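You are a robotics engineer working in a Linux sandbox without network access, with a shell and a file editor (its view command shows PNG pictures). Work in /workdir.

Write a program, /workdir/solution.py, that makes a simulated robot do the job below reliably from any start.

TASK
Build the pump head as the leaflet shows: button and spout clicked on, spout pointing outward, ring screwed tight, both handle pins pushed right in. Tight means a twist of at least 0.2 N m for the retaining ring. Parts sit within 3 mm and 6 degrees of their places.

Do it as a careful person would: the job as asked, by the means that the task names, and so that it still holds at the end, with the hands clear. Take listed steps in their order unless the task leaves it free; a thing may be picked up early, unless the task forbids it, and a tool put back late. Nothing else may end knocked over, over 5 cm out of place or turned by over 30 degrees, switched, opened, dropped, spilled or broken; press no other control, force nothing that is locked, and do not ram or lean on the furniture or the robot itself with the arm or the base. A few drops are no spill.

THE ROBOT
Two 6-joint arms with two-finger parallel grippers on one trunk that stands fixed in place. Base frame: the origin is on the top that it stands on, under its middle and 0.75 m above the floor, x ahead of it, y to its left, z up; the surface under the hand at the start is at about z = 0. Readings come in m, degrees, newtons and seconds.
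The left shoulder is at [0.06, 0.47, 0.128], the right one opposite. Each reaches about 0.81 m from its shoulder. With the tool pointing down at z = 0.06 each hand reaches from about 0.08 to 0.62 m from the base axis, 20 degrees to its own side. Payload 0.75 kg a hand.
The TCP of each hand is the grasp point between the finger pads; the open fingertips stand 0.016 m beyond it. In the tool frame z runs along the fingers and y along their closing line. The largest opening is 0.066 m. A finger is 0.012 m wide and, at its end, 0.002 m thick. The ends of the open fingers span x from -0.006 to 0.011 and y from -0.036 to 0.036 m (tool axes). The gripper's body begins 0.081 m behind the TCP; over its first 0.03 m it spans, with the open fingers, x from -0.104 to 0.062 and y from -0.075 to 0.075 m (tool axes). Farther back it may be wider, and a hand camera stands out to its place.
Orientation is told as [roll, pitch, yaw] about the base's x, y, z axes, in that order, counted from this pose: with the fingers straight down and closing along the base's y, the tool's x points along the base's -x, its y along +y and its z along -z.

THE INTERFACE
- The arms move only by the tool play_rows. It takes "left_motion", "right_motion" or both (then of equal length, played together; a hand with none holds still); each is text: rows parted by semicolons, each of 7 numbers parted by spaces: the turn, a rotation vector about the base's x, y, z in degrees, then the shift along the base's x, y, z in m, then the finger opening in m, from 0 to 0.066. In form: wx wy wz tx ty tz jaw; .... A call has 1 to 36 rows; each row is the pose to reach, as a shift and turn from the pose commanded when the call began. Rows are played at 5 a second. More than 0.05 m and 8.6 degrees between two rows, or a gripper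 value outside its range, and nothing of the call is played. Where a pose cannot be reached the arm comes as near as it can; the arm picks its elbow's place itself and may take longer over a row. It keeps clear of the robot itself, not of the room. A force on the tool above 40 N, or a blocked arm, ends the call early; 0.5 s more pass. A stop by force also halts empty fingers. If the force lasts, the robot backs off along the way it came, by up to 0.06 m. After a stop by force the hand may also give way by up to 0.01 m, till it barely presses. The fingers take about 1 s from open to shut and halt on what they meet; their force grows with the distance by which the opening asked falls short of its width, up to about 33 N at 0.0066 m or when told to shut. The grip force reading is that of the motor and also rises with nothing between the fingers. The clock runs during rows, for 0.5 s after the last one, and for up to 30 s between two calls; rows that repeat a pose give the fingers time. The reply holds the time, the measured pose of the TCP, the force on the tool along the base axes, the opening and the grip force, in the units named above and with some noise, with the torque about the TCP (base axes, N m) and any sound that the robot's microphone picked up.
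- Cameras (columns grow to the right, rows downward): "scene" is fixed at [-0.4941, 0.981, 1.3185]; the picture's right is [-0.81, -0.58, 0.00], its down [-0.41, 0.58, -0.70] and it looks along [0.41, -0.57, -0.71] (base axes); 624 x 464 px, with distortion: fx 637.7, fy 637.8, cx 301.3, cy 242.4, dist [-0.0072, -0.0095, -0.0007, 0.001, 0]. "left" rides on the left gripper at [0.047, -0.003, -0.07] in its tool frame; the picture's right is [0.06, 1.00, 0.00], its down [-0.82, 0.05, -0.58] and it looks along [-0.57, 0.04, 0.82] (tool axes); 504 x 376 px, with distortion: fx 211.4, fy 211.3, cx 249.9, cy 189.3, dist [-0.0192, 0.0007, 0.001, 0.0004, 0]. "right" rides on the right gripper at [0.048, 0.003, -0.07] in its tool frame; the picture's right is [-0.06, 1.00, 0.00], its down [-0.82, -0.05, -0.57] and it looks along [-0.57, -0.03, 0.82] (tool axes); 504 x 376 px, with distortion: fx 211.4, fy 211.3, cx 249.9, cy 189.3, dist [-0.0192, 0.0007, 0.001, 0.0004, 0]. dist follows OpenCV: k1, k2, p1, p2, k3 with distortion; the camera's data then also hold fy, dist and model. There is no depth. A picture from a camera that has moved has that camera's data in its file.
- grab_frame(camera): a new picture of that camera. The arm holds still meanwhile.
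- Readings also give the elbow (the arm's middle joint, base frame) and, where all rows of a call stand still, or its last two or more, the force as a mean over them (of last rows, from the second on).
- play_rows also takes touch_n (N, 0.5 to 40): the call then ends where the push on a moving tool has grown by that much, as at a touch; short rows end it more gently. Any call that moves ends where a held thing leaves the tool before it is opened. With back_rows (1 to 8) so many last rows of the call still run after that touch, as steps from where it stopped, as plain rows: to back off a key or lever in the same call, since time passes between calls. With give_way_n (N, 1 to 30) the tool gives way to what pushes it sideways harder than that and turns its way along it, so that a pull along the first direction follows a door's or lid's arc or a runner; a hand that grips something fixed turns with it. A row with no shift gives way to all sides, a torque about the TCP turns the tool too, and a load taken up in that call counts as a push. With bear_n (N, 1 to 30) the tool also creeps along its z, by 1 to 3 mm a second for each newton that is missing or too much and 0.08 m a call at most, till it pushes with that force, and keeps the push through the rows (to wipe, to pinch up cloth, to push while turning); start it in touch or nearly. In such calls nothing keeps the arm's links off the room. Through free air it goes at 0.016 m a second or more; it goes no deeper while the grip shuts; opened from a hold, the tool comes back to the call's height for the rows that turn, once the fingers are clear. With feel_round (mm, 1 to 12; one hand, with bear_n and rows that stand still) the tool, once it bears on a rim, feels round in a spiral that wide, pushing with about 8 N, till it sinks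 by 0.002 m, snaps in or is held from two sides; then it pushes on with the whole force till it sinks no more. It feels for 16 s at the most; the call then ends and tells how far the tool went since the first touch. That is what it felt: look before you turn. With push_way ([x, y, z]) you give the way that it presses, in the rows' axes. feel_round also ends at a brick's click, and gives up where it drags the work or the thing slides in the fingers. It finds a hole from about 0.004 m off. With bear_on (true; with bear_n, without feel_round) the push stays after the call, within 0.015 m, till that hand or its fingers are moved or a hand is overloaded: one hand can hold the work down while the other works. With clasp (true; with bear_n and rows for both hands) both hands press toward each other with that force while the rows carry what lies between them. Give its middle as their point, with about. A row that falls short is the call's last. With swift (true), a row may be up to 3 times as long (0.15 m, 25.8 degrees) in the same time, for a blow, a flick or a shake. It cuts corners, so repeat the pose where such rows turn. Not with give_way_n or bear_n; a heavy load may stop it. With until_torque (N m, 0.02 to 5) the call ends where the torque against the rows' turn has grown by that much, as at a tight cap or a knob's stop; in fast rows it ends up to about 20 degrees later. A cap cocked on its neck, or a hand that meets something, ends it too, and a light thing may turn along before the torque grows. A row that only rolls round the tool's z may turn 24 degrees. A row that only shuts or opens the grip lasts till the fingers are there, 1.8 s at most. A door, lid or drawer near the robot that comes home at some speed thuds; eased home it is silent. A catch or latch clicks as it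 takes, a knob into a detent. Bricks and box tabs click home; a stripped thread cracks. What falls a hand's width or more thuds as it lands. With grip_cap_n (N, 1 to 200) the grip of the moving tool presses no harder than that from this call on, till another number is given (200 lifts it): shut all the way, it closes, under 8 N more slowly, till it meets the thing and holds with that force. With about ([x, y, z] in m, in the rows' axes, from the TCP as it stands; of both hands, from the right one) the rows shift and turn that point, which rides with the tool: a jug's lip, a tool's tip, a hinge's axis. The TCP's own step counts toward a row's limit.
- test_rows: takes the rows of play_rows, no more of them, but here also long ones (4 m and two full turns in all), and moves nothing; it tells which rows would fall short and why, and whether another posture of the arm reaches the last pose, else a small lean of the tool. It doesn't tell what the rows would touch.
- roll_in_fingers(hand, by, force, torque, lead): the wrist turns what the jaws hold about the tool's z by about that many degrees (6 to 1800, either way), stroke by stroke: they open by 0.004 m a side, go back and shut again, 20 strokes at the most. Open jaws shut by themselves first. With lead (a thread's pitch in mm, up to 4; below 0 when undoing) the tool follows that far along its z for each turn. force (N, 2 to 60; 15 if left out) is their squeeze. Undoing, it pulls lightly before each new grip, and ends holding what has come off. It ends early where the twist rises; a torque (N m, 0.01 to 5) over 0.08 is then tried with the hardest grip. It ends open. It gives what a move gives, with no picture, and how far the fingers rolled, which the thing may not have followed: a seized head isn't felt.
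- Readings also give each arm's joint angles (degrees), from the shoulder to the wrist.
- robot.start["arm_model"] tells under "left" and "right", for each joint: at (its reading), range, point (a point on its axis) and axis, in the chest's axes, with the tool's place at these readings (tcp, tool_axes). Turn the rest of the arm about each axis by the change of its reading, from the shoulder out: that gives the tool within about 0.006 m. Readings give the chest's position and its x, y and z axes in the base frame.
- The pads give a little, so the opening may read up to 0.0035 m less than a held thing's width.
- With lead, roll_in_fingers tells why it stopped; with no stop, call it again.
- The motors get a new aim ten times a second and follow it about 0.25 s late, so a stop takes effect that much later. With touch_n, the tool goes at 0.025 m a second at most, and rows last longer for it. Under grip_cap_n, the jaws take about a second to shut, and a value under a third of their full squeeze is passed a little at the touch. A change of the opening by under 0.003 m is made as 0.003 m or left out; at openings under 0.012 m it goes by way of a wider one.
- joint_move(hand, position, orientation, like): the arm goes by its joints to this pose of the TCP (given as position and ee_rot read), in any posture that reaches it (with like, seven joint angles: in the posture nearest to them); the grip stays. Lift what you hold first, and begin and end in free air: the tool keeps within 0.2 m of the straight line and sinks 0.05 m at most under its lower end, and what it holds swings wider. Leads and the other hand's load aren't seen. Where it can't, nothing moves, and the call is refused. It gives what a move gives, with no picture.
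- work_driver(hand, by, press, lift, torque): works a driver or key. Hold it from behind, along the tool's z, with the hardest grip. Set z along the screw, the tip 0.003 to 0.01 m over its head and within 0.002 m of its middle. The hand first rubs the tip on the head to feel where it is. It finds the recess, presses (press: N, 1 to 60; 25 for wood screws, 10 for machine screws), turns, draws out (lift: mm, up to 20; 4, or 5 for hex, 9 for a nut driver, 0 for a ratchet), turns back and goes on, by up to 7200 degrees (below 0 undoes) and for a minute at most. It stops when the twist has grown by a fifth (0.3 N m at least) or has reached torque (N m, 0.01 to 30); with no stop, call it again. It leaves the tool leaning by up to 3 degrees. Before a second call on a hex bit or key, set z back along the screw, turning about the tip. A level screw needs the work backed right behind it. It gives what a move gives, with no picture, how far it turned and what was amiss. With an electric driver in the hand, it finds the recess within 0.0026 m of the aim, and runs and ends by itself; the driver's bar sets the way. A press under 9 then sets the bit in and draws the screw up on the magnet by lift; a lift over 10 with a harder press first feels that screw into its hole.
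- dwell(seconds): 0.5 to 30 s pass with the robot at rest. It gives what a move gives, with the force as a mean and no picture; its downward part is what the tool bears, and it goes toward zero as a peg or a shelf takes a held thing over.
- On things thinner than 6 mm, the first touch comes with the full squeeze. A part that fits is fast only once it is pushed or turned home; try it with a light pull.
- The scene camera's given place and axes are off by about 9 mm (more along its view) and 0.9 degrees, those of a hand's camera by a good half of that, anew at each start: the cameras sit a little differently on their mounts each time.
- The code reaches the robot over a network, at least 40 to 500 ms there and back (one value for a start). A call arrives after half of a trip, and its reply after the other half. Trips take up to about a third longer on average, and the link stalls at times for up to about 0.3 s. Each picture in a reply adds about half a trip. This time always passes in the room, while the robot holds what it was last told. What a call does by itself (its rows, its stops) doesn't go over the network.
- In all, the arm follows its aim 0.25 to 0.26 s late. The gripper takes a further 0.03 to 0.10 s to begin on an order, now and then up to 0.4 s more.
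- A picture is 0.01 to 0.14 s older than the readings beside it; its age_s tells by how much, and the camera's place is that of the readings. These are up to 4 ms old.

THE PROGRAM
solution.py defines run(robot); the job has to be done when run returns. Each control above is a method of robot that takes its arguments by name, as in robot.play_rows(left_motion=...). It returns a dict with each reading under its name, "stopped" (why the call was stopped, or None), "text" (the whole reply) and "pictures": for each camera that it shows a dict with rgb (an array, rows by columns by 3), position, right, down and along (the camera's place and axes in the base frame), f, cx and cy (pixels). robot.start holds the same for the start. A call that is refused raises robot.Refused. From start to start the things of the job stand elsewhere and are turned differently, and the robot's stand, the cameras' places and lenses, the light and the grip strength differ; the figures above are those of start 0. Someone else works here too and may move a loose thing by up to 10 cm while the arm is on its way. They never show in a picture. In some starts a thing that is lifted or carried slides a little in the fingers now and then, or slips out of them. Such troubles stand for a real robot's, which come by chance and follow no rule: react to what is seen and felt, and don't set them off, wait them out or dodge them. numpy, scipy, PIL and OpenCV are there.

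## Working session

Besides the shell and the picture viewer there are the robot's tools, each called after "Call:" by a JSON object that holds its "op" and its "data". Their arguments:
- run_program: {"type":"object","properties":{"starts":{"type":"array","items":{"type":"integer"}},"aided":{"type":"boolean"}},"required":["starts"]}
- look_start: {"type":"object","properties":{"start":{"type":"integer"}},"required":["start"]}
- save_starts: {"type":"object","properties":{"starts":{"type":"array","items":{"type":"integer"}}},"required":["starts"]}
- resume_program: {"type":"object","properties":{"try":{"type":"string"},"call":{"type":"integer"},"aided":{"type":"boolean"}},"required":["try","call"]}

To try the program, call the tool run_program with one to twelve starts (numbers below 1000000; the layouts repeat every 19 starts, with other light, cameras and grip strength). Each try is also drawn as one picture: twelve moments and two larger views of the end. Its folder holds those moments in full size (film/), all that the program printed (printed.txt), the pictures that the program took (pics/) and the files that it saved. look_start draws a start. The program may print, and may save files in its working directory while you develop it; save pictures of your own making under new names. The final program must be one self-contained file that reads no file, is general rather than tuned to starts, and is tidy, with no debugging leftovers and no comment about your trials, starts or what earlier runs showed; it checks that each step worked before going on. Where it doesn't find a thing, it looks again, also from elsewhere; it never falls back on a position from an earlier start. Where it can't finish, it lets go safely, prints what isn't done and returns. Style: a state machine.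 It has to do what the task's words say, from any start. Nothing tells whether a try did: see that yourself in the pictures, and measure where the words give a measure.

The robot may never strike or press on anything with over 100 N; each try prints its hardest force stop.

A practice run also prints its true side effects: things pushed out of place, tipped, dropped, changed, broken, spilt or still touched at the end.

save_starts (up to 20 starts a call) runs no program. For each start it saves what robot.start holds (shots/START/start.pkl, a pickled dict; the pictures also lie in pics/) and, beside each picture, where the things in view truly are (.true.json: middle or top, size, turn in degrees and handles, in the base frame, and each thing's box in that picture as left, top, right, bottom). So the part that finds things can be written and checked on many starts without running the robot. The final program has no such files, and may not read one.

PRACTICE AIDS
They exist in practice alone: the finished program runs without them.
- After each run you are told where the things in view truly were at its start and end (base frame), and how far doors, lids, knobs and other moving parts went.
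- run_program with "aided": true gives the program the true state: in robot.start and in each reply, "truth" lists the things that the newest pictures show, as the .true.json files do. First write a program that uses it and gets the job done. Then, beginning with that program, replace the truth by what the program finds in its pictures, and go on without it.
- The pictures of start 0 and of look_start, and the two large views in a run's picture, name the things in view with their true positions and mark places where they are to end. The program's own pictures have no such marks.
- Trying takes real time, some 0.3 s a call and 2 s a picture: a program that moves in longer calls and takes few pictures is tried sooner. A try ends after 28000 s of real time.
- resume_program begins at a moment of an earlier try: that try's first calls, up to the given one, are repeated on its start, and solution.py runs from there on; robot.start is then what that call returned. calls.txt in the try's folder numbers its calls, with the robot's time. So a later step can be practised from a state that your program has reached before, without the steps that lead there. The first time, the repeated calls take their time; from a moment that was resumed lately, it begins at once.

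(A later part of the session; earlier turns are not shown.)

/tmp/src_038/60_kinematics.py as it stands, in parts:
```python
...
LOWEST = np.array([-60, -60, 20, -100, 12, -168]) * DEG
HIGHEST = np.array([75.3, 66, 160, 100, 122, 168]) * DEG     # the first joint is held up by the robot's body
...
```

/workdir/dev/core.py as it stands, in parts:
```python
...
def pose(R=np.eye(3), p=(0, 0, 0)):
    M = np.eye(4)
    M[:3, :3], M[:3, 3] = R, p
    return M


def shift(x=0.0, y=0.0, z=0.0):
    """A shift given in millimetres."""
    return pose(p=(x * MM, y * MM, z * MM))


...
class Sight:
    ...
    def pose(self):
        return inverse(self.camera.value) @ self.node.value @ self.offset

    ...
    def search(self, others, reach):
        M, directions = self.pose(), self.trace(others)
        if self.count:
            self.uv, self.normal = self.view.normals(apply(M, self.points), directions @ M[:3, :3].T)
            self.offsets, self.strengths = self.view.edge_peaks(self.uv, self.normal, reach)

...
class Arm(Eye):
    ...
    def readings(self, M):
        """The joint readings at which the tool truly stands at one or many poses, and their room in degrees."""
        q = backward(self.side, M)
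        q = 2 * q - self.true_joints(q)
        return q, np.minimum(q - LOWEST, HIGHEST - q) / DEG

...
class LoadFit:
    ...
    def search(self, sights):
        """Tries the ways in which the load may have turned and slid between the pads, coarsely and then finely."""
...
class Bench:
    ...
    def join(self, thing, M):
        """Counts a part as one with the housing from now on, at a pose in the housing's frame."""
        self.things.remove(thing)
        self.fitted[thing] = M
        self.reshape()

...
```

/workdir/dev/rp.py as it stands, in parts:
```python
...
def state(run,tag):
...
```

```bash
cd /workdir/dev; export OMP_NUM_THREADS=1 OPENBLAS_NUM_THREADS=1; cat ../src/60_kinematics.py; cat > /tmp/q.py <<'E'
from rp import *
job,it=state('038_start41','530_relay'); a=job.arms[1]
print(a.q/DEG, LOWEST/DEG, HIGHEST/DEG); M=a.pose(); print(M)
for z in (0,5,10,22,40,85): print(z,[x.round(1) for x in (a.readings(shift(z=z)@M)[0]/DEG,a.readings(shift(z=z)@M)[1])])
E
PYTHONPATH=. python3 /tmp/q.py
```

```text
# ----------------------------------------------------------------------------------------- kinematics

SIDES = {'left': 1, 'right': -1}
SHOULDER = np.array([0.06, 0.47, 0.128])
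UPPER_ARM, UPPER_BEND, FOREARM, HAND = 0.3059, 11.23 * DEG, 0.3, 0.1997
LOWEST = np.array([-60, -60, 20, -100, 12, -168]) * DEG
HIGHEST = np.array([75.3, 66, 160, 100, 122, 168]) * DEG     # the first joint is held up by the robot's body
DOWN = pose(np.diag([-1.0, 1.0, -1.0]))


def about_y(a):
    c, s = np.cos(a), np.sin(a)
    return np.array([[c, 0, s], [0, 1, 0], [-s, 0, c]])


def about_z(a):
    c, s = np.cos(a), np.sin(a)
    return np.array([[c, -s, 0], [s, c, 0], [0, 0, 1]])


def forward(side, q):
    """The tool's pose at the joint angles q."""
    swing = about_z(-side * q[0])
    fore = swing @ about_y(q[1] + q[2])
    R = fore @ about_z(-side * q[3]) @ about_y(q[4]) @ about_z(-side * q[5])
    elbow = SHOULDER * [1, side, 1] + UPPER_ARM * swing @ about_y(q[1] + UPPER_BEND)[:, 2]
    return pose(R, elbow + FOREARM * fore[:, 2] + HAND * R[:, 2])


def backward(side, M):
    """The joint angles for one or many tool poses, the elbow up and the wrist bent down; NaN if out of reach."""
    x, y, z = (M[..., :3, 3] - HAND * M[..., :3, 2] - SHOULDER * [1, side, 1]).T
    cos = (x * x + y * y + z * z - UPPER_ARM ** 2 - FOREARM ** 2) / (2 * UPPER_ARM * FOREARM)
    swing, bend = np.arctan2(y, x), np.arccos(np.where(abs(cos) < 1, cos, np.nan))
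    lift = np.arctan2(np.hypot(x, y), z) - np.arctan2(FOREARM * np.sin(bend), UPPER_ARM + FOREARM * cos)
    s, c, S, C = np.sin(swing), np.cos(swing), np.sin(lift + bend), np.cos(lift + bend)
    W = np.einsum('ij...,...jk->ik...', [[c * C, s * C, -S], [-s, c, 0 * s], [c * S, s * S, C]], M[..., :3, :3])
    return np.array([-side * swing, lift - UPPER_BEND, bend + UPPER_BEND, -side * np.arctan2(W[1, 2], W[0, 2]),
                     np.arccos(np.clip(W[2, 2], -1, 1)), -side * np.arctan2(W[2, 1], -W[2, 0])]).T


def levers(q):
    """How hard gravity loads the shoulder, the elbow, the forearm's roll and the wrist; 1 is about the most."""
    q = q.T
    upper, fore = np.sin(q[1] + UPPER_BEND), q[1] + q[2]
    hand = np.sin(fore) * np.cos(q[4]) + np.cos(fore) * np.sin(q[4]) * np.cos(q[3])
    elbow = 0.8 * np.sin(fore) + 0.2 * hand
    roll = -np.sin(fore) * np.sin(q[4]) * np.sin(q[3])
    wrist = np.sin(fore) * np.cos(q[4]) * np.cos(q[3]) + np.cos(fore) * np.sin(q[4])
    return np.array([0 * roll, 0.6 * upper + 0.45 * elbow, elbow, roll, wrist, 0 * roll]).T


def polar(side, swing, reach, height, twist=0, lean=0):
    """A tool pose told from the shoulder: swung toward the middle, leaning outward, twisted about itself."""
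    outward = pose(p=SHOULDER * [1, side, 0]) @ turn(EZ, -side * swing) @ shift(reach, 0, height)
    return outward @ turn(EY, -lean) @ turn(EZ, side * twist) @ DOWN


def jacobian(side, q, point=np.eye(4)):
    """How a pose that rides with the tool moves with each joint."""
    M = forward(side, q) @ point
    return np.array([gap(forward(side, q + step) @ point, M) / 1e-6 for step in np.eye(6) * 1e-6]).TTraceback (most recent call last):
  File "/tmp/q.py", line 1, in <module>
    from rp import *
  File "/workdir/dev/rp.py", line 2, in <module>
    from exp import *
  File "/workdir/dev/exp.py", line 2, in <module>
    import sys,time,io,os,glob; from core import *; from spy import *; import core
                                ^^^^^^^^^^^^^^^^^^
  File "/workdir/dev/core.py", line 10, in <module>
    import cv2
ModuleNotFoundError: No module named 'cv2'
```

```bash
cd /workdir/dev; echo $PYTHONPATH; export OMP_NUM_THREADS=1 OPENBLAS_NUM_THREADS=1; PYTHONPATH=.:$PYTHONPATH python3 /tmp/q.py
```

```text
[ 76.12  21.6  101.25   7.13  37.33  80.38] [ -60.  -60.   20. -100.   12. -168.] [ 75.3  66.  160.  100.  122.  168. ]
[[-0.98  0.17 -0.01  0.17]
 [ 0.16  0.93  0.34 -0.  ]
 [ 0.07  0.33 -0.94  0.04]
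 [ 0.    0.    0.    1.  ]]
0 [array([ 76.1,  21.6, 101.2,   7.1,  37.3,  80.4]), array([-0.8, 44.4, 58.8, 92.9, 25.3, 87.6])]
5 [array([ 76.1,  21.1, 100.9,   7. ,  38.1,  80.6]), array([-0.8, 44.9, 59.1, 93. , 26.1, 87.4])]
10 [array([ 76.1,  20.6, 100.6,   6.8,  38.9,  80.8]), array([-0.8, 45.4, 59.4, 93.2, 26.9, 87.2])]
22 [array([76.1, 19.5, 99.8,  6.5, 40.9, 81.2]), array([-0.8, 46.5, 60.2, 93.5, 28.9, 86.8])]
40 [array([76.1, 17.9, 98.4,  6.1, 43.8, 81.8]), array([-0.8, 48.1, 61.6, 93.9, 31.8, 86.2])]
85 [array([76.1, 14.7, 93.9,  5.2, 51.5, 83.1]), array([-0.8, 51.3, 66.1, 94.8, 39.5, 84.9])]
```

```bash
cd /workdir/dev; export OMP_NUM_THREADS=1 OPENBLAS_NUM_THREADS=1; grep -n "spout" ../runs/038_start47/log.txt | cut -c1-250 | head -70; grep -n "CELL\b" ../src/40_views.py | head -3
```

```text
11:    locate spout lost False sc 0.53 at [ 224. -312.    7.] z [-1.    0.02 -0.02] true (224 -313 7 y-91 t90)
136:== 411 t None arrange ['spout']
137:== 411 t None fetch ['spout']
138:    fit spout sc [0.33] paint 0.87 at [ 225. -311.    4.] yaw -91 true (224 -313 7 y-91 t90)
139:    fit spout sc [0.38 0.31] paint 0.77 at [ 225. -310.    7.] yaw -89 true (224 -313 7 y-91 t90)
140:    take !! the fingers closed to 16.3 mm on the spout right spout w 16.3 z [-0.06  0.12 -0.99] held 
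141:fetch: the fingers closed to 16.3 mm on the spout
142:== 420 t 796.5 recover ['spout']
143:== 425 t 803.6 arrange ['spout']
144:== 425 t 803.6 fetch ['spout']
145:    fit spout sc [0.37] paint 0.81 at [ 225. -310.    6.] yaw -91 true (224 -313 7 y-91 t90)
146:    fit spout sc [0.41 0.35] paint 0.78 at [ 225. -310.    8.] yaw -90 true (224 -313 7 y-91 t90)
147:    take right spout w 8.6 z [ 0.01 -0.07 -1.  ] held [ 3.7  0.  -1.4  0.2 -1.1  0.3]
148:== 434 t None fetch ['spout']
149:    fit spout sc [0.49] paint 0.59 at [351.  -6.  80.] yaw 178 true (351 -10 77 y-108 t48)
150:    fit spout sc [0.51 0.47] paint 0.57 at [351.  -8.  78.] yaw 177 true (351 -10 77 y-108 t48)
151:    take left spout w 16.5 z [ 0.01 -0.71 -0.71] held [ 0.6 -0.   0.7  0.1  0.2 -0.8]
152:== 450 t None fetch ['spout']
153:== 450 t None insert ['spout']
154:insert: the spout is not where it was
155:== 457 t 870.3 recover ['spout']
156:== 459 t 872.0 search ['spout']
158:    locate spout lost False sc 0.40 at [329. -48.   6.] z [ 0.87 -0.49  0.06] true (328 -49 7 y61 t90)
159:== 475 t None arrange ['spout']
160:== 475 t None fetch ['spout']
161:    fit spout sc [0.64] paint 0.80 at [329. -48.   7.] yaw -119 true (328 -49 7 y61 t90)
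162:    fit spout sc [0.56 0.65] paint 0.78 at [329. -48.   8.] yaw -119 true (328 -49 7 y61 t90)
163:    take left spout w 8.6 z [ 0.12  0.05 -0.99] held [ 0.8  0.  -1.2 -0.4 -0.6 -0.1]
164:== 494 t None fetch ['spout']
165:    fit !! the spout is not where it was spout sc [0.12] paint 0.62 at [348. -94.  86.] yaw -179 true (348 -94 87 y-99 t52)
166:    take !! the spout is not where it was right spout w 26.0 z [-0.01  0.73 -0.68] held 
167:fetch: the spout is not where it was
168:== 502 t None recover ['spout']
169:== 510 t 994.6 search ['spout']
171:    locate spout lost False sc 0.57 at [264. 148.   9.] z [-0.64 -0.77  0.02] true (263 146 7 y-38 t90)
172:== 523 t None arrange ['spout']
173:== 523 t None fetch ['spout']
174:    fit spout sc [0.67] paint 0.84 at [264. 148.   7.] yaw 142 true (263 146 7 y-38 t90)
175:    fit spout sc [0.64 0.63] paint 0.82 at [264. 148.   8.] yaw 141 true (263 146 7 y-38 t90)
176:    take !! the spout is not where it was left spout w 0.0 z [ 0.01 -0.05 -1.  ] held 
177:fetch: the spout is not where it was
178:== 534 t 1056.0 recover ['spout']
179:== 536 t 1057.8 search ['spout']
180:    locate spout lost False sc 0.62 at [259. 147.   9.] z [-0.59 -0.81  0.07] true (258 145 7 y-36 t90)
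181:== 585 t 1159.8 arrange ['spout']
182:== 585 t 1159.8 fetch ['spout']
183:    fit spout sc [0.67] paint 0.86 at [259. 146.   7.] yaw 143 true (258 145 7 y-36 t90)
184:    fit spout sc [0.71 0.65] paint 0.81 at [259. 146.   8.] yaw 143 true (258 145 7 y-36 t90)
185:    take left spout w 9.5 z [ 0.03 -0.07 -1.  ] held [ 2.1 -0.   1.3 -0.  -1.1  0.7]
186:== 597 t None fetch ['spout']
187:    fit !! the spout is not where it was spout sc [0.1] paint 0.44 at [349. -94.  84.] yaw 177 true (346 -101 74 y-123 t52)
188:    take !! the spout is not where it was right spout w 26.0 z [ 0.03  0.75 -0.66] held 
189:fetch: the spout is not where it was
190:== 604 t None recover ['spout']
191:== 612 t 1212.7 search ['spout']
193:    locate spout lost False sc 0.59 at [258. 148.   9.] z [-0.92 -0.39  0.06] true (258 146 7 y-67 t90)
194:== 625 t None arrange ['spout']
195:== 625 t None fetch ['spout']
196:    fit spout sc [0.64] paint 0.81 at [258. 147.   7.] yaw 112 true (258 146 7 y-67 t90)
197:    fit spout sc [0.63 0.6 ] paint 0.78 at [258. 147.   8.] yaw 113 true (258 146 7 y-67 t90)
198:    take left spout w 8.6 z [-0.04 -0.07 -1.  ] held [ 2.6 -0.  -0.2  0.3 -0.4  0.5]
199:== 636 t None fetch ['spout']
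200:    fit spout sc [0.41] paint 0.63 at [351. -87.  80.] yaw 179 true (349 -94 85 y-87 t49)
201:    fit spout sc [0.34 0.42] paint 0.67 at [352. -84.  76.] yaw 178 true (349 -94 85 y-87 t49)
202:    take right spout w 16.5 z [ 0.02  0.72 -0.7 ] held [-0.  -0.   0.4  0.   0.5  1. ]
203:== 652 t None fetch ['spout']
204:== 652 t None insert ['spout']
222:== 733 t 1420.8 check ['spout']
224:    measure !! the spout is not where it was spout off [-0.2  1.4  0.  -0.4  1.2  0. ] sc [0.18 0.56] paint 0.67 true (312 -73 37 y67 t0) | (237 -35 27 y62 t0)
225:check: the spout is not where it was
4:CELL = 2 * MM
5:PLAN = np.stack(np.meshgrid(np.arange(-0.14, 0.72, CELL), np.arange(-0.7, 0.7, CELL), indexing='ij'), -1)
97:        cell = np.array([[0, CELL, PLAN[0, 0, 0]], [CELL, 0, PLAN[0, 0, 1]], [0, 0, height], [0, 0, 1]])
```

```bash
cd /workdir/dev; sed -n 204,235p ../runs/038_start47/log.txt | cut -c1-250; ls ../runs/038_start47/*.png
```

```text
== 652 t None insert ['spout']
    fit housing sc [0.5] paint 0.78 at [235. -32.  38.] yaw -24 true (236 -32 27 y65 t0)
    fit housing sc [0.5] paint 0.75 at [235. -32.  38.] yaw -24 true (236 -32 27 y65 t0)
    watch 666 [ 4.6  1.2 85.1  0.2 -0.1 -0.2] sc [0.54 0.28 0.15 0.49 0.22 0.1 ] true (317 -67 122 y70 t2) | (236 -32 27 y65 t0)
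    watch 669 [ 0.3  0.6 17.7 -0.  -0.3  0.1] sc [0.51 0.16 0.16 0.53 0.   0.24] true (314 -66 55 y70 t2) | (236 -32 27 y65 t0)
    watch 676 [ 0.  -0.9 13.8 -0.4  0.  -0.5] sc [0.49 0.18 0.16 0.5  0.   0.25] true (313 -66 51 y70 t2) | (236 -32 27 y65 t0)
    watch 679 [ 0.1 -0.9 14.1 -0.3 -0.  -0.5] sc [0.48 0.17 0.16 0.48 0.   0.24] true (314 -66 51 y70 t2) | (236 -32 27 y65 t0)
    watch 682 [ 0.2  0.2 14.3 -0.1 -0.  -0.1] sc [0.49 0.13 0.16 0.51 0.   0.23] true (314 -65 52 y70 t2) | (236 -32 27 y65 t0)
    watch 685 [ 0.5  0.5  9.4  0.2 -0.2 -0.9] sc [0.44 0.15 0.14 0.48 0.   0.23] true (315 -64 47 y70 t1) | (237 -33 27 y67 t0)
    watch 689 [-0.1  0.6 13.9  0.1  0.   0.1] sc [0.46 0.21 0.14 0.5  0.   0.2 ] true (314 -64 51 y72 t1) | (237 -33 27 y67 t0)
    watch 699 [-1.  -0.  13.6  0.2  0.1 -0.2] sc [0.48 0.15 0.17 0.51 0.   0.23] true (314 -64 51 y72 t1) | (237 -33 27 y67 t0)
    watch 704 [-0.1 -0.2 14.1  0.3 -0.1  0. ] sc [0.48 0.16 0.14 0.49 0.   0.24] true (315 -64 52 y72 t1) | (237 -33 27 y67 t0)
    watch 707 [-0.1 -0.1  9.3  0.4 -0.2 -0.3] sc [0.49 0.16 0.15 0.52 0.   0.24] true (315 -64 47 y72 t1) | (237 -33 27 y67 t0)
    watch 714 [-0.5 -0.9 14.2  0.5  0.2 -0.1] sc [0.49 0.19 0.16 0.51 0.   0.23] true (315 -64 51 y72 t1) | (237 -33 27 y67 t0)
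    watch 721 [ 0.2 -0.8 13.5  0.6 -0.   0.6] sc [0.49 0.17 0.14 0.5  0.   0.23] true (315 -65 51 y73 t1) | (237 -33 27 y67 t0)
    watch 724 [ 0.2 -0.9 13.8  0.5  0.   0.3] sc [0.48 0.18 0.14 0.5  0.   0.24] true (315 -65 51 y72 t1) | (237 -33 27 y67 t0)
    watch 727 [-0.1  0.3  6.1 -0.1  0.2  1.5] sc [0.47 0.18 0.14 0.49 0.   0.27] true (314 -67 43 y71 t1) | (237 -34 27 y66 t0)
    press_home True F [2.  3.2 0.6]
== 733 t 1420.8 check ['spout']
    fit housing sc [0.16 0.48] paint 0.83 at [234. -31.  28.] yaw -27 true (237 -35 27 y62 t0)
    measure !! the spout is not where it was spout off [-0.2  1.4  0.  -0.4  1.2  0. ] sc [0.18 0.56] paint 0.67 true (312 -73 37 y67 t0) | (237 -35 27 y62 t0)
check: the spout is not where it was
== 735 t None recover ['spout']
== 737 t 1423.4 search ['spout']
    fit !! the housing is not where it was housing sc [0.21 0.12 0.26] paint 0.91 at [234. -31.  28.] yaw -27 true (237 -35 27 y62 t0)
search: the housing is not where it was
== 753 t None recover ['spout']
== 755 t 1464.2 search ['spout']
    locate housing lost True sc 0.14 at [234. -31.  28.] z [0. 0. 1.] true (237 -35 27 y62 t0)
    locate housing lost False sc 0.27 at [238. -33.  38.] z [ 0. -0.  1.] true (237 -35 27 y62 t0)
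== 814 t 1590.8 search ['spout']
    locate spout lost False sc 0.44 at [313. -71.  39.] z [ 0.   -0.01  1.  ] true (312 -73 37 y67 t0)
../runs/038_start47/film.png
../runs/038_start47/lost0148_bellows.png
../runs/038_start47/lost0502_spout.png
../runs/038_start47/lost0604_spout.png
../runs/038_start47/lost0753_housing.png
../runs/038_start47/m0105_valve.png
../runs/038_start47/m0141_spring.png
../runs/038_start47/m0230_bellows.png
../runs/038_start47/m0290_button.png
../runs/038_start47/m0339_ring.png
../runs/038_start47/m0735_spout.png
../runs/038_start47/m0867_spout.png
../runs/038_start47/m0961_handle.png
../runs/038_start47/m1060_pin.png
../runs/038_start47/m1184_pin.png
../runs/038_start47/m1239_pin.png
```

View /workdir/runs/038_start47/m0735_spout.png

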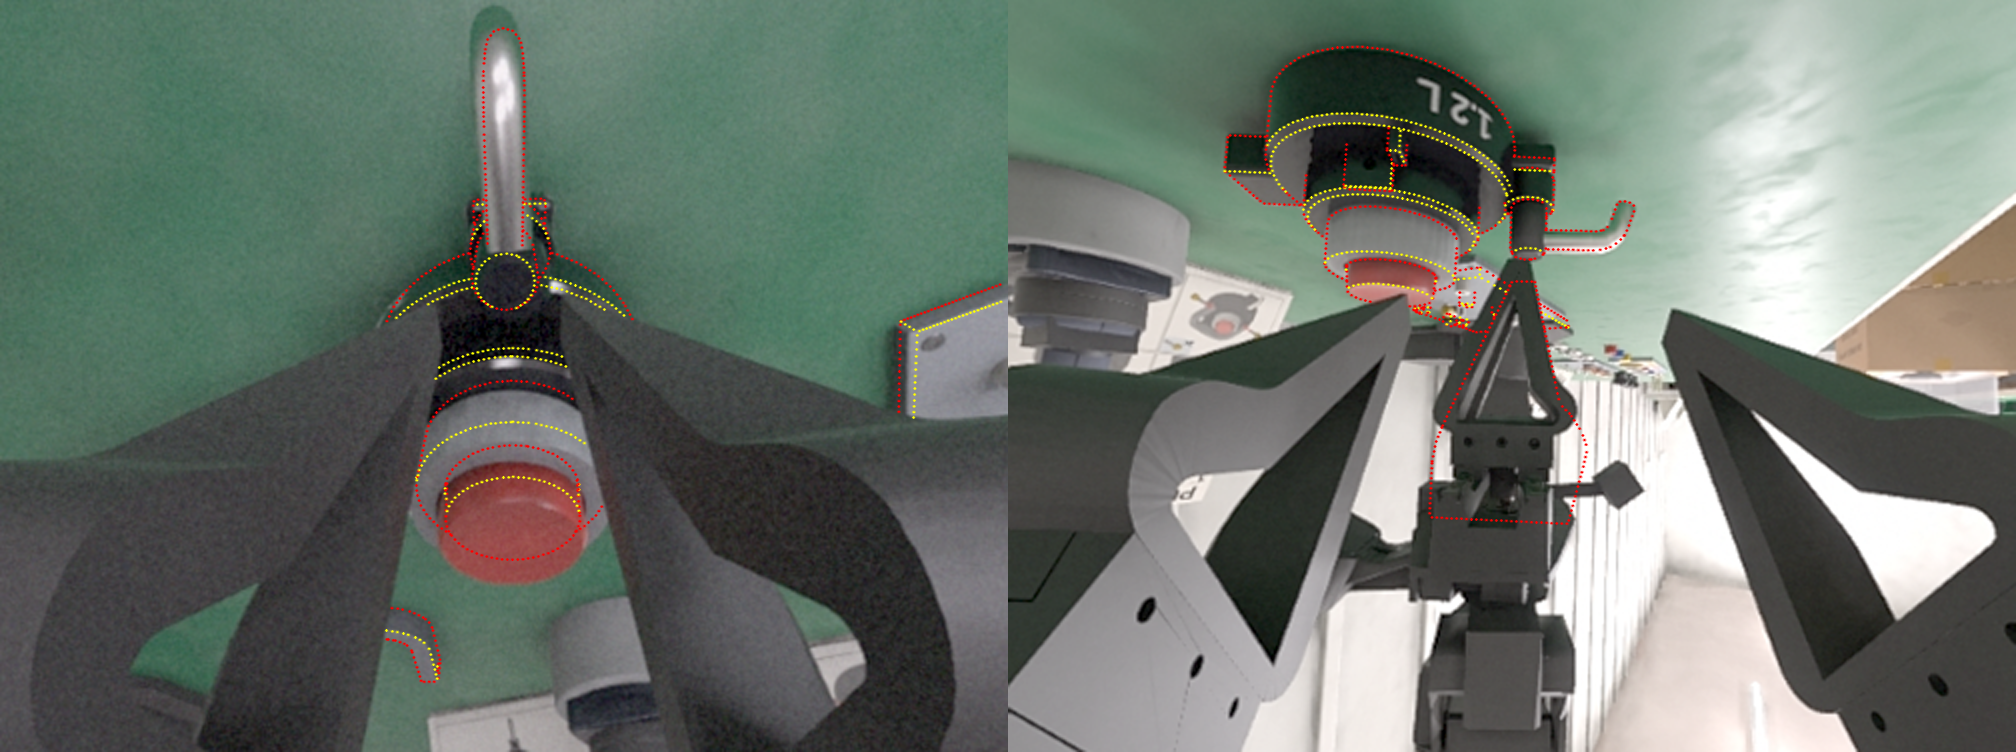

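View /workdir/runs/038_start47/lost0502_spout.png

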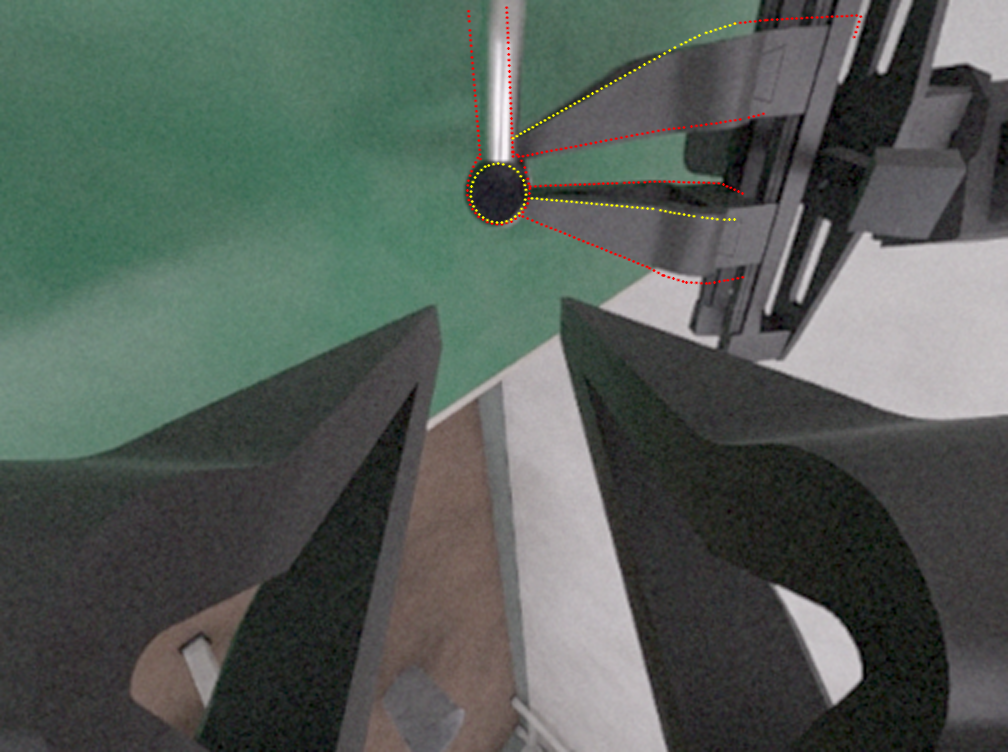

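View /workdir/runs/038_start47/lost0753_housing.png

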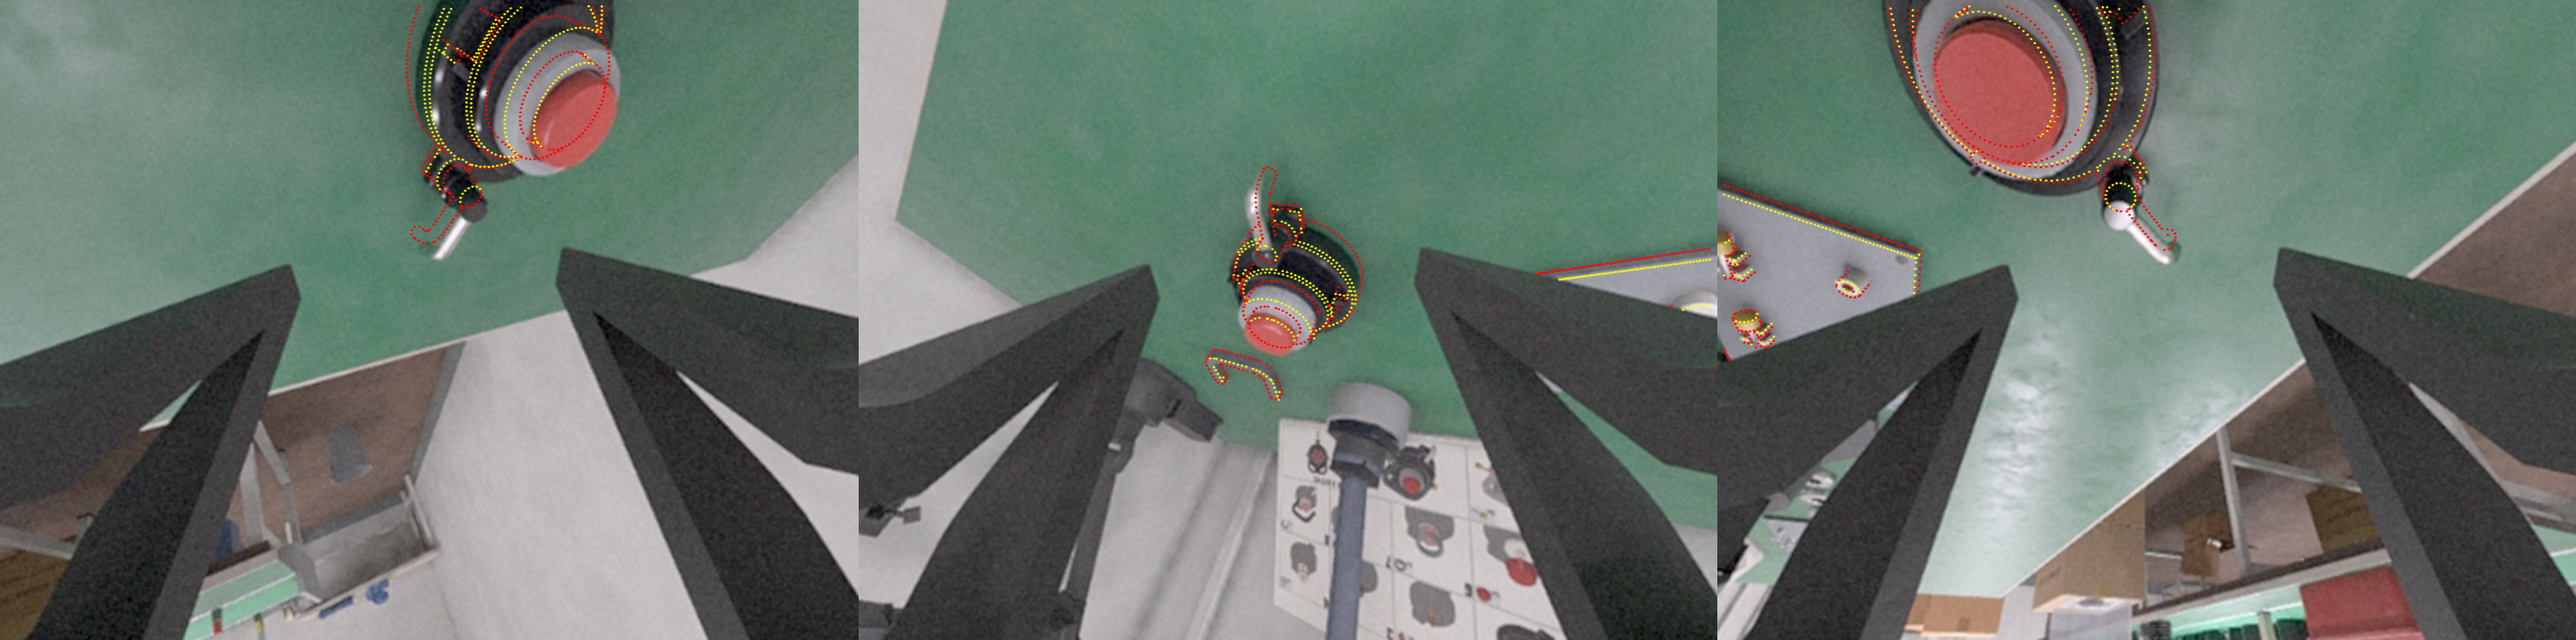

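```bash
cd /workdir/dev; cat > hv.py <<'E'
"errors of the fits at hand-overs"
import re,sys,glob,numpy as np
for run in sys.argv[1:]:
  for f in sorted(glob.glob(f'/workdir/runs/{run}_start*/log.txt')):
    out=[];tag=''
    for l in open(f):
        if l.startswith('=='): tag=l.split()[1]
        m=re.search(r'fit (!!.*was )?(\w+) sc \[([^]]*)\] paint \S+ at \[([^]]*)\] yaw (\S+) true \(([^)]*)\)',l)
        if m and m.group(2)!='housing':
            p=np.array(m.group(4).split(),float); t=m.group(6).split(); T=np.array(t[:3],float)
            if p[2]>60 and (len(m.group(3).split())>1 or m.group(1)): out.append('%s@%s%s %s'%(m.group(2)[:3],tag,'!' if m.group(1) else '',(p-T).astype(int).tolist()))
    print(f.split('/')[3],' '.join(out))
E
python3 hv.py 035 037 038
```

```text
035_start11 spo@403 [4, 1, -1]
035_start12 spo@360 [2, 6, -3]
035_start13 spo@371 [7, 2, 1]
035_start14 spo@342 [-2, -3, 3]
035_start15 spo@376 [-5, 2, -1]
035_start16 spo@333 [0, 1, -5]
035_start17 spo@355 [1, -7, -1] pin@1061 [0, -6, 0]
035_start18 
035_start5 spo@407 [-2, 4, 2]
035_start9 spo@382 [-1, 2, 1]
037_start19 spo@378 [3, -3, -1]
037_start20 spo@367 [6, 3, 0]
037_start21 spo@381 [6, 9, 1]
037_start22 
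037_start23 spo@347 [5, -2, -4]
037_start25 spo@360 [-2, 1, 0]
037_start26 spo@422 [-10, -1, -2]
037_start27 spo@382 [3, -2, 2]
037_start29 
037_start36 spo@386 [2, -7, -1]
038_start40 
038_start41 val@111 [-3, -3, 0] spr@251 [-1, -4, -2] bel@415 [-2, -2, 0]
038_start42 
038_start43 
038_start44 bel@157 [-2, 2, 1]
038_start45 
038_start46 spo@487 [2, 0, 1] spo@534 [6, -8, -3] pin@755 [1, 1, -1]
038_start47 spo@434 [0, 2, 1] spo@494! [0, 0, -1] spo@597! [3, 7, 10] spo@636 [3, 10, -9]
038_start48 
038_start49 spo@371 [4, 2, 0] pin@587 [6, 2, -1]
```

```bash
cd /workdir/dev; cat ../src/65_eye.py | sed -n 1,113p; sed -n 1,110p ../src/40_views.py
```

```text
# ---------------------------------------------------------------------------------------- calibration

def read_pose(reading, name):
    R = Rotation.from_euler('xyz', reading[name + '_ee_rot'], degrees=True).as_matrix()
    return pose(R @ DOWN[:3, :3], reading[name + '_position'])


class Eye:
    """A hand camera with what is known of its mount and of how far its arm's joints are off their readings."""

    def __init__(self, name, start):
        self.name, self.side = name, SIDES[name]
        self.given_mount = inverse(read_pose(start, name)) @ camera_pose(start['pictures'][name])
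        self.mount, self.fingers_mount = Node(self.given_mount), self.given_mount
        self.errors = Numbers(np.zeros(10))

    def true_joints(self, q):
        return q + self.errors.value[:6] + np.r_[0, self.errors.value[6:], 0] * levers(q)

    def tool(self, q):
        """Where the tool truly is at the joint readings q."""
        return forward(self.side, self.true_joints(q))

    def view(self, picture, q, opening):
        view = View(picture)
        view.eye, view.q, view.opening, view.camera = self, q, opening, Node(self.camera(q))
        self.cover(view)
        return view

    def camera(self, q):
        return self.tool(q) @ self.mount.value

    def cover(self, view):
        view.cover(np.vstack([s.shape.triangles(s.pose()) for s in self.finger_sights(view)]))

    def finger_sights(self, view):
        def slim_part(points, contour):
            x, y, z = points.T / MM
            return contour & ((z > -32) | (z > -50) & (x < -10) & (abs(y) < 9))
        return [Sight(view, shape, WORLD, shift(y=side * view.opening / 2), camera=self.mount, choose=slim_part)
                for side, shape in FINGERS.items()]

    def find_mount(self, views):
        """Finds how the camera sits on the hand from the fingers' outlines."""
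        sights = [sight for view in views for sight in self.finger_sights(view)]
        for view in views:
            view.cover(np.zeros((0, 3, 3)))
        shifts, support = grid((13, 1), (13, 1), (13, 1.5)) * MM, 0
        for sight in sights:
            M, directions = sight.pose(), sight.trace([], spacing=6)
            k = sight.trust > 0
            support += sight.view.support(apply(M, sight.points[k]), directions[k] @ M[:3, :3].T, shifts, 2).mean(1)
        self.mount.value = self.mount.value @ pose(p=-shifts[support.argmax()])
        adjust(sights, [tie(self.mount, self.given_mount, [5, 5, 5, 0.35, 0.35, 0.35])], (5, 3, 2))
        self.fingers_mount = self.mount.value
        for view in views:
            self.cover(view)
        return mean_score(sights)

    def hold(self, view, sigma):
        """The tie that keeps a view's camera near where the arm's joints put it."""
        def misses():
            return gap(view.camera.value @ inverse(self.mount.value), self.tool(view.q)) / (UNITS * sigma)
        return Tie([view.camera, self.errors, self.mount], misses)

    def usual_errors(self):
        return Tie([self.errors], lambda: self.errors.value / DEG / [1, 1, 1, 2.5, 1.8, 2.5, 0.4, 0.4, 0.3, 0.3])


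def landmarks(views, reach, half=9):
    """Spots that look alike in the plans of two views: the views' numbers, the rays, how alike, whether bare mat."""
    size, found = half + reach, []
    plans = [view.plan(hues(view.tones()) * np.float32([0.4, 1.5, 1]), 0) for view in views]
    seen = [view.plan(view.free * (view.steepness() > 0.5), 0) for view in views]
    whole = [cv2.erode(mask, np.ones((2 * half - 3,) * 2, np.uint8)) for mask in seen]
    for i, plan in enumerate(plans):
        corner = sum(cv2.cornerMinEigenVal(channel, 11) for channel in cv2.split(plan)) * whole[i]
        peaks = (corner == cv2.dilate(corner, np.ones((13, 13)))) & (corner > 0)
        for r, c in np.argwhere(peaks[size:-size, size:-size]) + size:
            patch = plan[r - half:r + half + 1, c - half:c + half + 1]
            for j in (j for j in range(i + 1, len(views)) if seen[j][r, c]):
                around = plans[j][r - size:r + size + 1, c - size:c + size + 1]
                _, alike, _, (dc, dr) = cv2.minMaxLoc(cv2.matchTemplate(around, patch, cv2.TM_CCOEFF_NORMED))
                r2, c2 = r + dr - reach, c + dc - reach
                if alike > 0.7 and 0 < min(dr, dc) and max(dr, dc) < 2 * reach and whole[j][r2, c2]:
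                    ends = (i, PLAN[r, c]), (j, PLAN[r2, c2])
                    rays = [apply(inverse(views[k].camera.value), [*at, 0]) for k, at in ends]
                    found.append(((i, j), rays, alike, patch[..., 1].min() > 1.5 * MAT))
    return [np.array(column) for column in zip(*found)]


def line_up(views):
    """Finds the joints' errors: they have to bring each landmark to one place in all views."""
    eyes = list(dict.fromkeys(view.eye for view in views))

    def misses():
        cameras = np.array([view.eye.camera(view.q) for view in views])[which] / MM
        slope = np.einsum('nkij,nkj->nki', cameras[..., :3, :3], rays)
        slope = slope[..., :2] / slope[..., 2:]
        places = cameras[..., :2, 3] + slope * (np.where(bare, 0, 11)[:, None, None] - cameras[..., 2, 3:])
        apart, parallax = places[:, 0] - places[:, 1], np.where(bare, 0, 4)[:, None] * (slope[:, 0] - slope[:, 1])
        rise = -np.sum(apart * parallax, 1) / (np.sum(parallax ** 2, 1) + 1)
        return np.c_[apart + rise[:, None] * parallax, rise]

    for reach, widths in ((28, (50, 35, 25, 18, 12, 9, 6)), (9, (8, 5, 3, 3))):
        which, rays, alike, bare = landmarks(views, reach)
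        for width in widths:
            weights = np.sqrt(ramp(alike, 0.6, 0.9)) / (1 + np.sum(misses() ** 2, 1) / width ** 2) / min(width, 6)
            ties = [Tie([eye.errors for eye in eyes], lambda: (misses() * weights[:, None]).ravel())]
            solve([(t.nodes, t.slopes(), t.misses(), 1) for t in ties + [eye.usual_errors() for eye in eyes]])
        for view in views:
            view.camera.value = view.eye.camera(view.q)
    return np.sum(np.linalg.norm(misses(), axis=1) < 3), len(which)
# ------------------------------------------------------------------------------------------- pictures

MAT = 0.65                                                   # the mat is greener than this
CELL = 2 * MM
PLAN = np.stack(np.meshgrid(np.arange(-0.14, 0.72, CELL), np.arange(-0.7, 0.7, CELL), indexing='ij'), -1)


def ramp(x, low, high):
    return np.clip((x - low) / (high - low), 0, 1)


def camera_pose(picture):
    u, _, v = np.linalg.svd(np.array([picture['right'], picture['down'], picture['along']]).T)
    return pose(u @ v, picture['position'])


class View:
    """One picture of a hand camera, freed of its distortion, with its edges and what covers it."""

    def __init__(self, picture):
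        self.size = np.array(picture['rgb'].shape[1::-1])
        self.focal = np.array([picture['f'], picture.get('fy', picture['f'])])
        self.middle = np.array([picture['cx'], picture['cy']])
        self.lens = np.vstack([np.c_[np.diag(self.focal), self.middle], EZ])
        maps = cv2.initUndistortRectifyMap(self.lens, np.array(picture.get('dist', np.zeros(5)), float), None,
                                           self.lens, self.size.tolist(), cv2.CV_32FC1)
        self.rgb = cv2.remap(picture['rgb'], *maps, cv2.INTER_CUBIC, borderMode=cv2.BORDER_REPLICATE)
        self.cover(np.zeros((0, 3, 3)))

    def cover(self, triangles):
        """Notes the camera-frame triangles of the hand, and masks them in the picture."""
        self.covers, self.free = triangles, self.beside(triangles)
        View.edge_field.cache_clear()

    def beside(self, triangles):
        """1 where the picture is clear of some camera-frame triangles and of its own border, else 0."""
        mask = np.ones(self.rgb.shape[:2], np.uint8)
        for corners in self.project(triangles[triangles[..., 2].min(1) > 0.004]).clip(-4000, 4000).round():
            cv2.fillConvexPoly(mask, corners.astype(np.int32), 0)
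        return cv2.erode(mask, np.ones((7, 7), np.uint8), borderValue=0, borderType=cv2.BORDER_CONSTANT)

    def project(self, points):
        return points[..., :2] / np.maximum(points[..., 2:], 1e-4) * self.focal + self.middle

    def inside(self, uv):
        return ((uv > 3) & (uv < self.size - 4)).all(-1)

    def steepness(self):
        """For each pixel, the steepness of its ray: 1 straight down, 0 for a level or rising ray."""
        x, y = (np.float32((np.arange(n) - c) / f) for n, c, f in zip(self.size, self.middle, self.focal))
        a, b, c = np.float32(-self.camera.value[2, :3])
        return np.maximum(a * x + b * y[:, None] + c, 0) / np.sqrt(x ** 2 + y[:, None] ** 2 + 1)

    def tones(self):
        """The smoothed picture on a square-root scale, which evens out light and shade."""
        return np.sqrt(cv2.GaussianBlur(self.rgb.astype(np.float32), (0, 0), 0.7) + 4)

    @functools.lru_cache(5)
    def slopes(self):
        """The colour gradients along the columns and the rows, and their usual size on plain ground."""
        tones = self.tones()
        gx, gy = (cv2.Sobel(tones, -1, dx, 1 - dx, scale=0.125) for dx in (1, 0))
        return gx, gy, float(np.median(np.linalg.norm(gx[::4, ::4], axis=2)))

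    @functools.lru_cache(8)
    def edge_field(self, blur):
        """Edge direction (as a doubled angle) times edge strength, spread over blur pixels."""
        gx, gy, noise = self.slopes()
        xx, yy, xy = (np.einsum('ijk,ijk->ij', a, b) for a, b in ((gx, gx), (gy, gy), (gx, gy)))
        field = np.dstack([xx - yy, 2 * xy]) / (xx + yy + (0.12 + 3 * noise) ** 2)[..., None]
        return cv2.GaussianBlur(field, (0, 0), blur) * (1 + 0.5 * blur) * self.free[..., None]

    @functools.lru_cache(20)
    def paints(self):
        """How well each pixel suits each paint, from 0 to 255. Bare steel is told by its many edges."""
        hue = hues(self.tones())
        mat = (hue[..., 1] > MAT) & (self.free > 0)
        level = np.percentile(hue[..., 0][mat] if mat.any() else hue[..., 0], 30)
        light, green, warm = cv2.split(hue * np.float32([1, 8, 8] / level))
        hot = ramp(warm, 1.6, 2.6)
        plain = ramp(green, 1, 0.5) * (1 - hot)
        busy = cv2.GaussianBlur(np.linalg.norm(self.edge_field(0.5), axis=2), (0, 0), 2)
        suits = dict(black=plain * ramp(light, 1, 0.7), gloss=plain * ramp(light, 1.2, 0.8),
                     slate=plain * ramp(abs(light - 0.95), 0.55, 0.3),
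                     grey=plain * ramp(light, 0.7, 0.95), white=plain * ramp(light, 0.85, 1.15),
                     steel=ramp(busy, 0.1, 0.5) * ramp(green, 1.5, 0.9) * (1 - hot), red=hot * ramp(green, -1.3, -1.9),
                     orange=hot * ramp(abs(green + 0.95), 1.1, 0.6), yellow=hot * ramp(green, -0.3, 0.2),
                     green=1 - plain - hot)
        return (np.dstack([suits[paint] for paint in PAINTS]) * 255).astype(np.uint8)

    def solid(self, points):
        """For camera-frame points, from -1 where the picture shows the mat to 1 where it does not."""
        return 1 - sample(self.paints()[..., PAINTS.index('green')], self.project(points)) / 127.5

    def plan(self, image, height):
        """An image of this view, laid on the level plane at a height."""
        cell = np.array([[0, CELL, PLAN[0, 0, 0]], [CELL, 0, PLAN[0, 0, 1]], [0, 0, height], [0, 0, 1]])
        return cv2.warpPerspective(image, self.lens @ inverse(self.camera.value)[:3] @ cell, PLAN.shape[1::-1],
                                   flags=cv2.INTER_LINEAR | cv2.WARP_INVERSE_MAP)

    def edge_peaks(self, uv, normal, reach):
        """Offsets and strengths of the edges that cross the normals within reach pixels of uv."""
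        gx, gy, noise = self.slopes()
        steps = np.arange(-reach - 1, reach + 1.01, 0.5)
        at = uv[:, None] + steps[:, None] * normal[:, None]
        gx, gy, nx, ny = sample(gx, at), sample(gy, at), normal[:, 0, None, None], normal[:, 1, None, None]
        across = cv2.GaussianBlur(np.linalg.norm(gx * nx + gy * ny, axis=2), (3, 1), 0)
        along = np.linalg.norm(gx * ny - gy * nx, axis=2)
        a, b, c = across[:, :-2], across[:, 1:-1], across[:, 2:]
        offset = steps[1:-1] + 0.25 * (a - c) / np.minimum(a - 2 * b + c, -1e-6)
```

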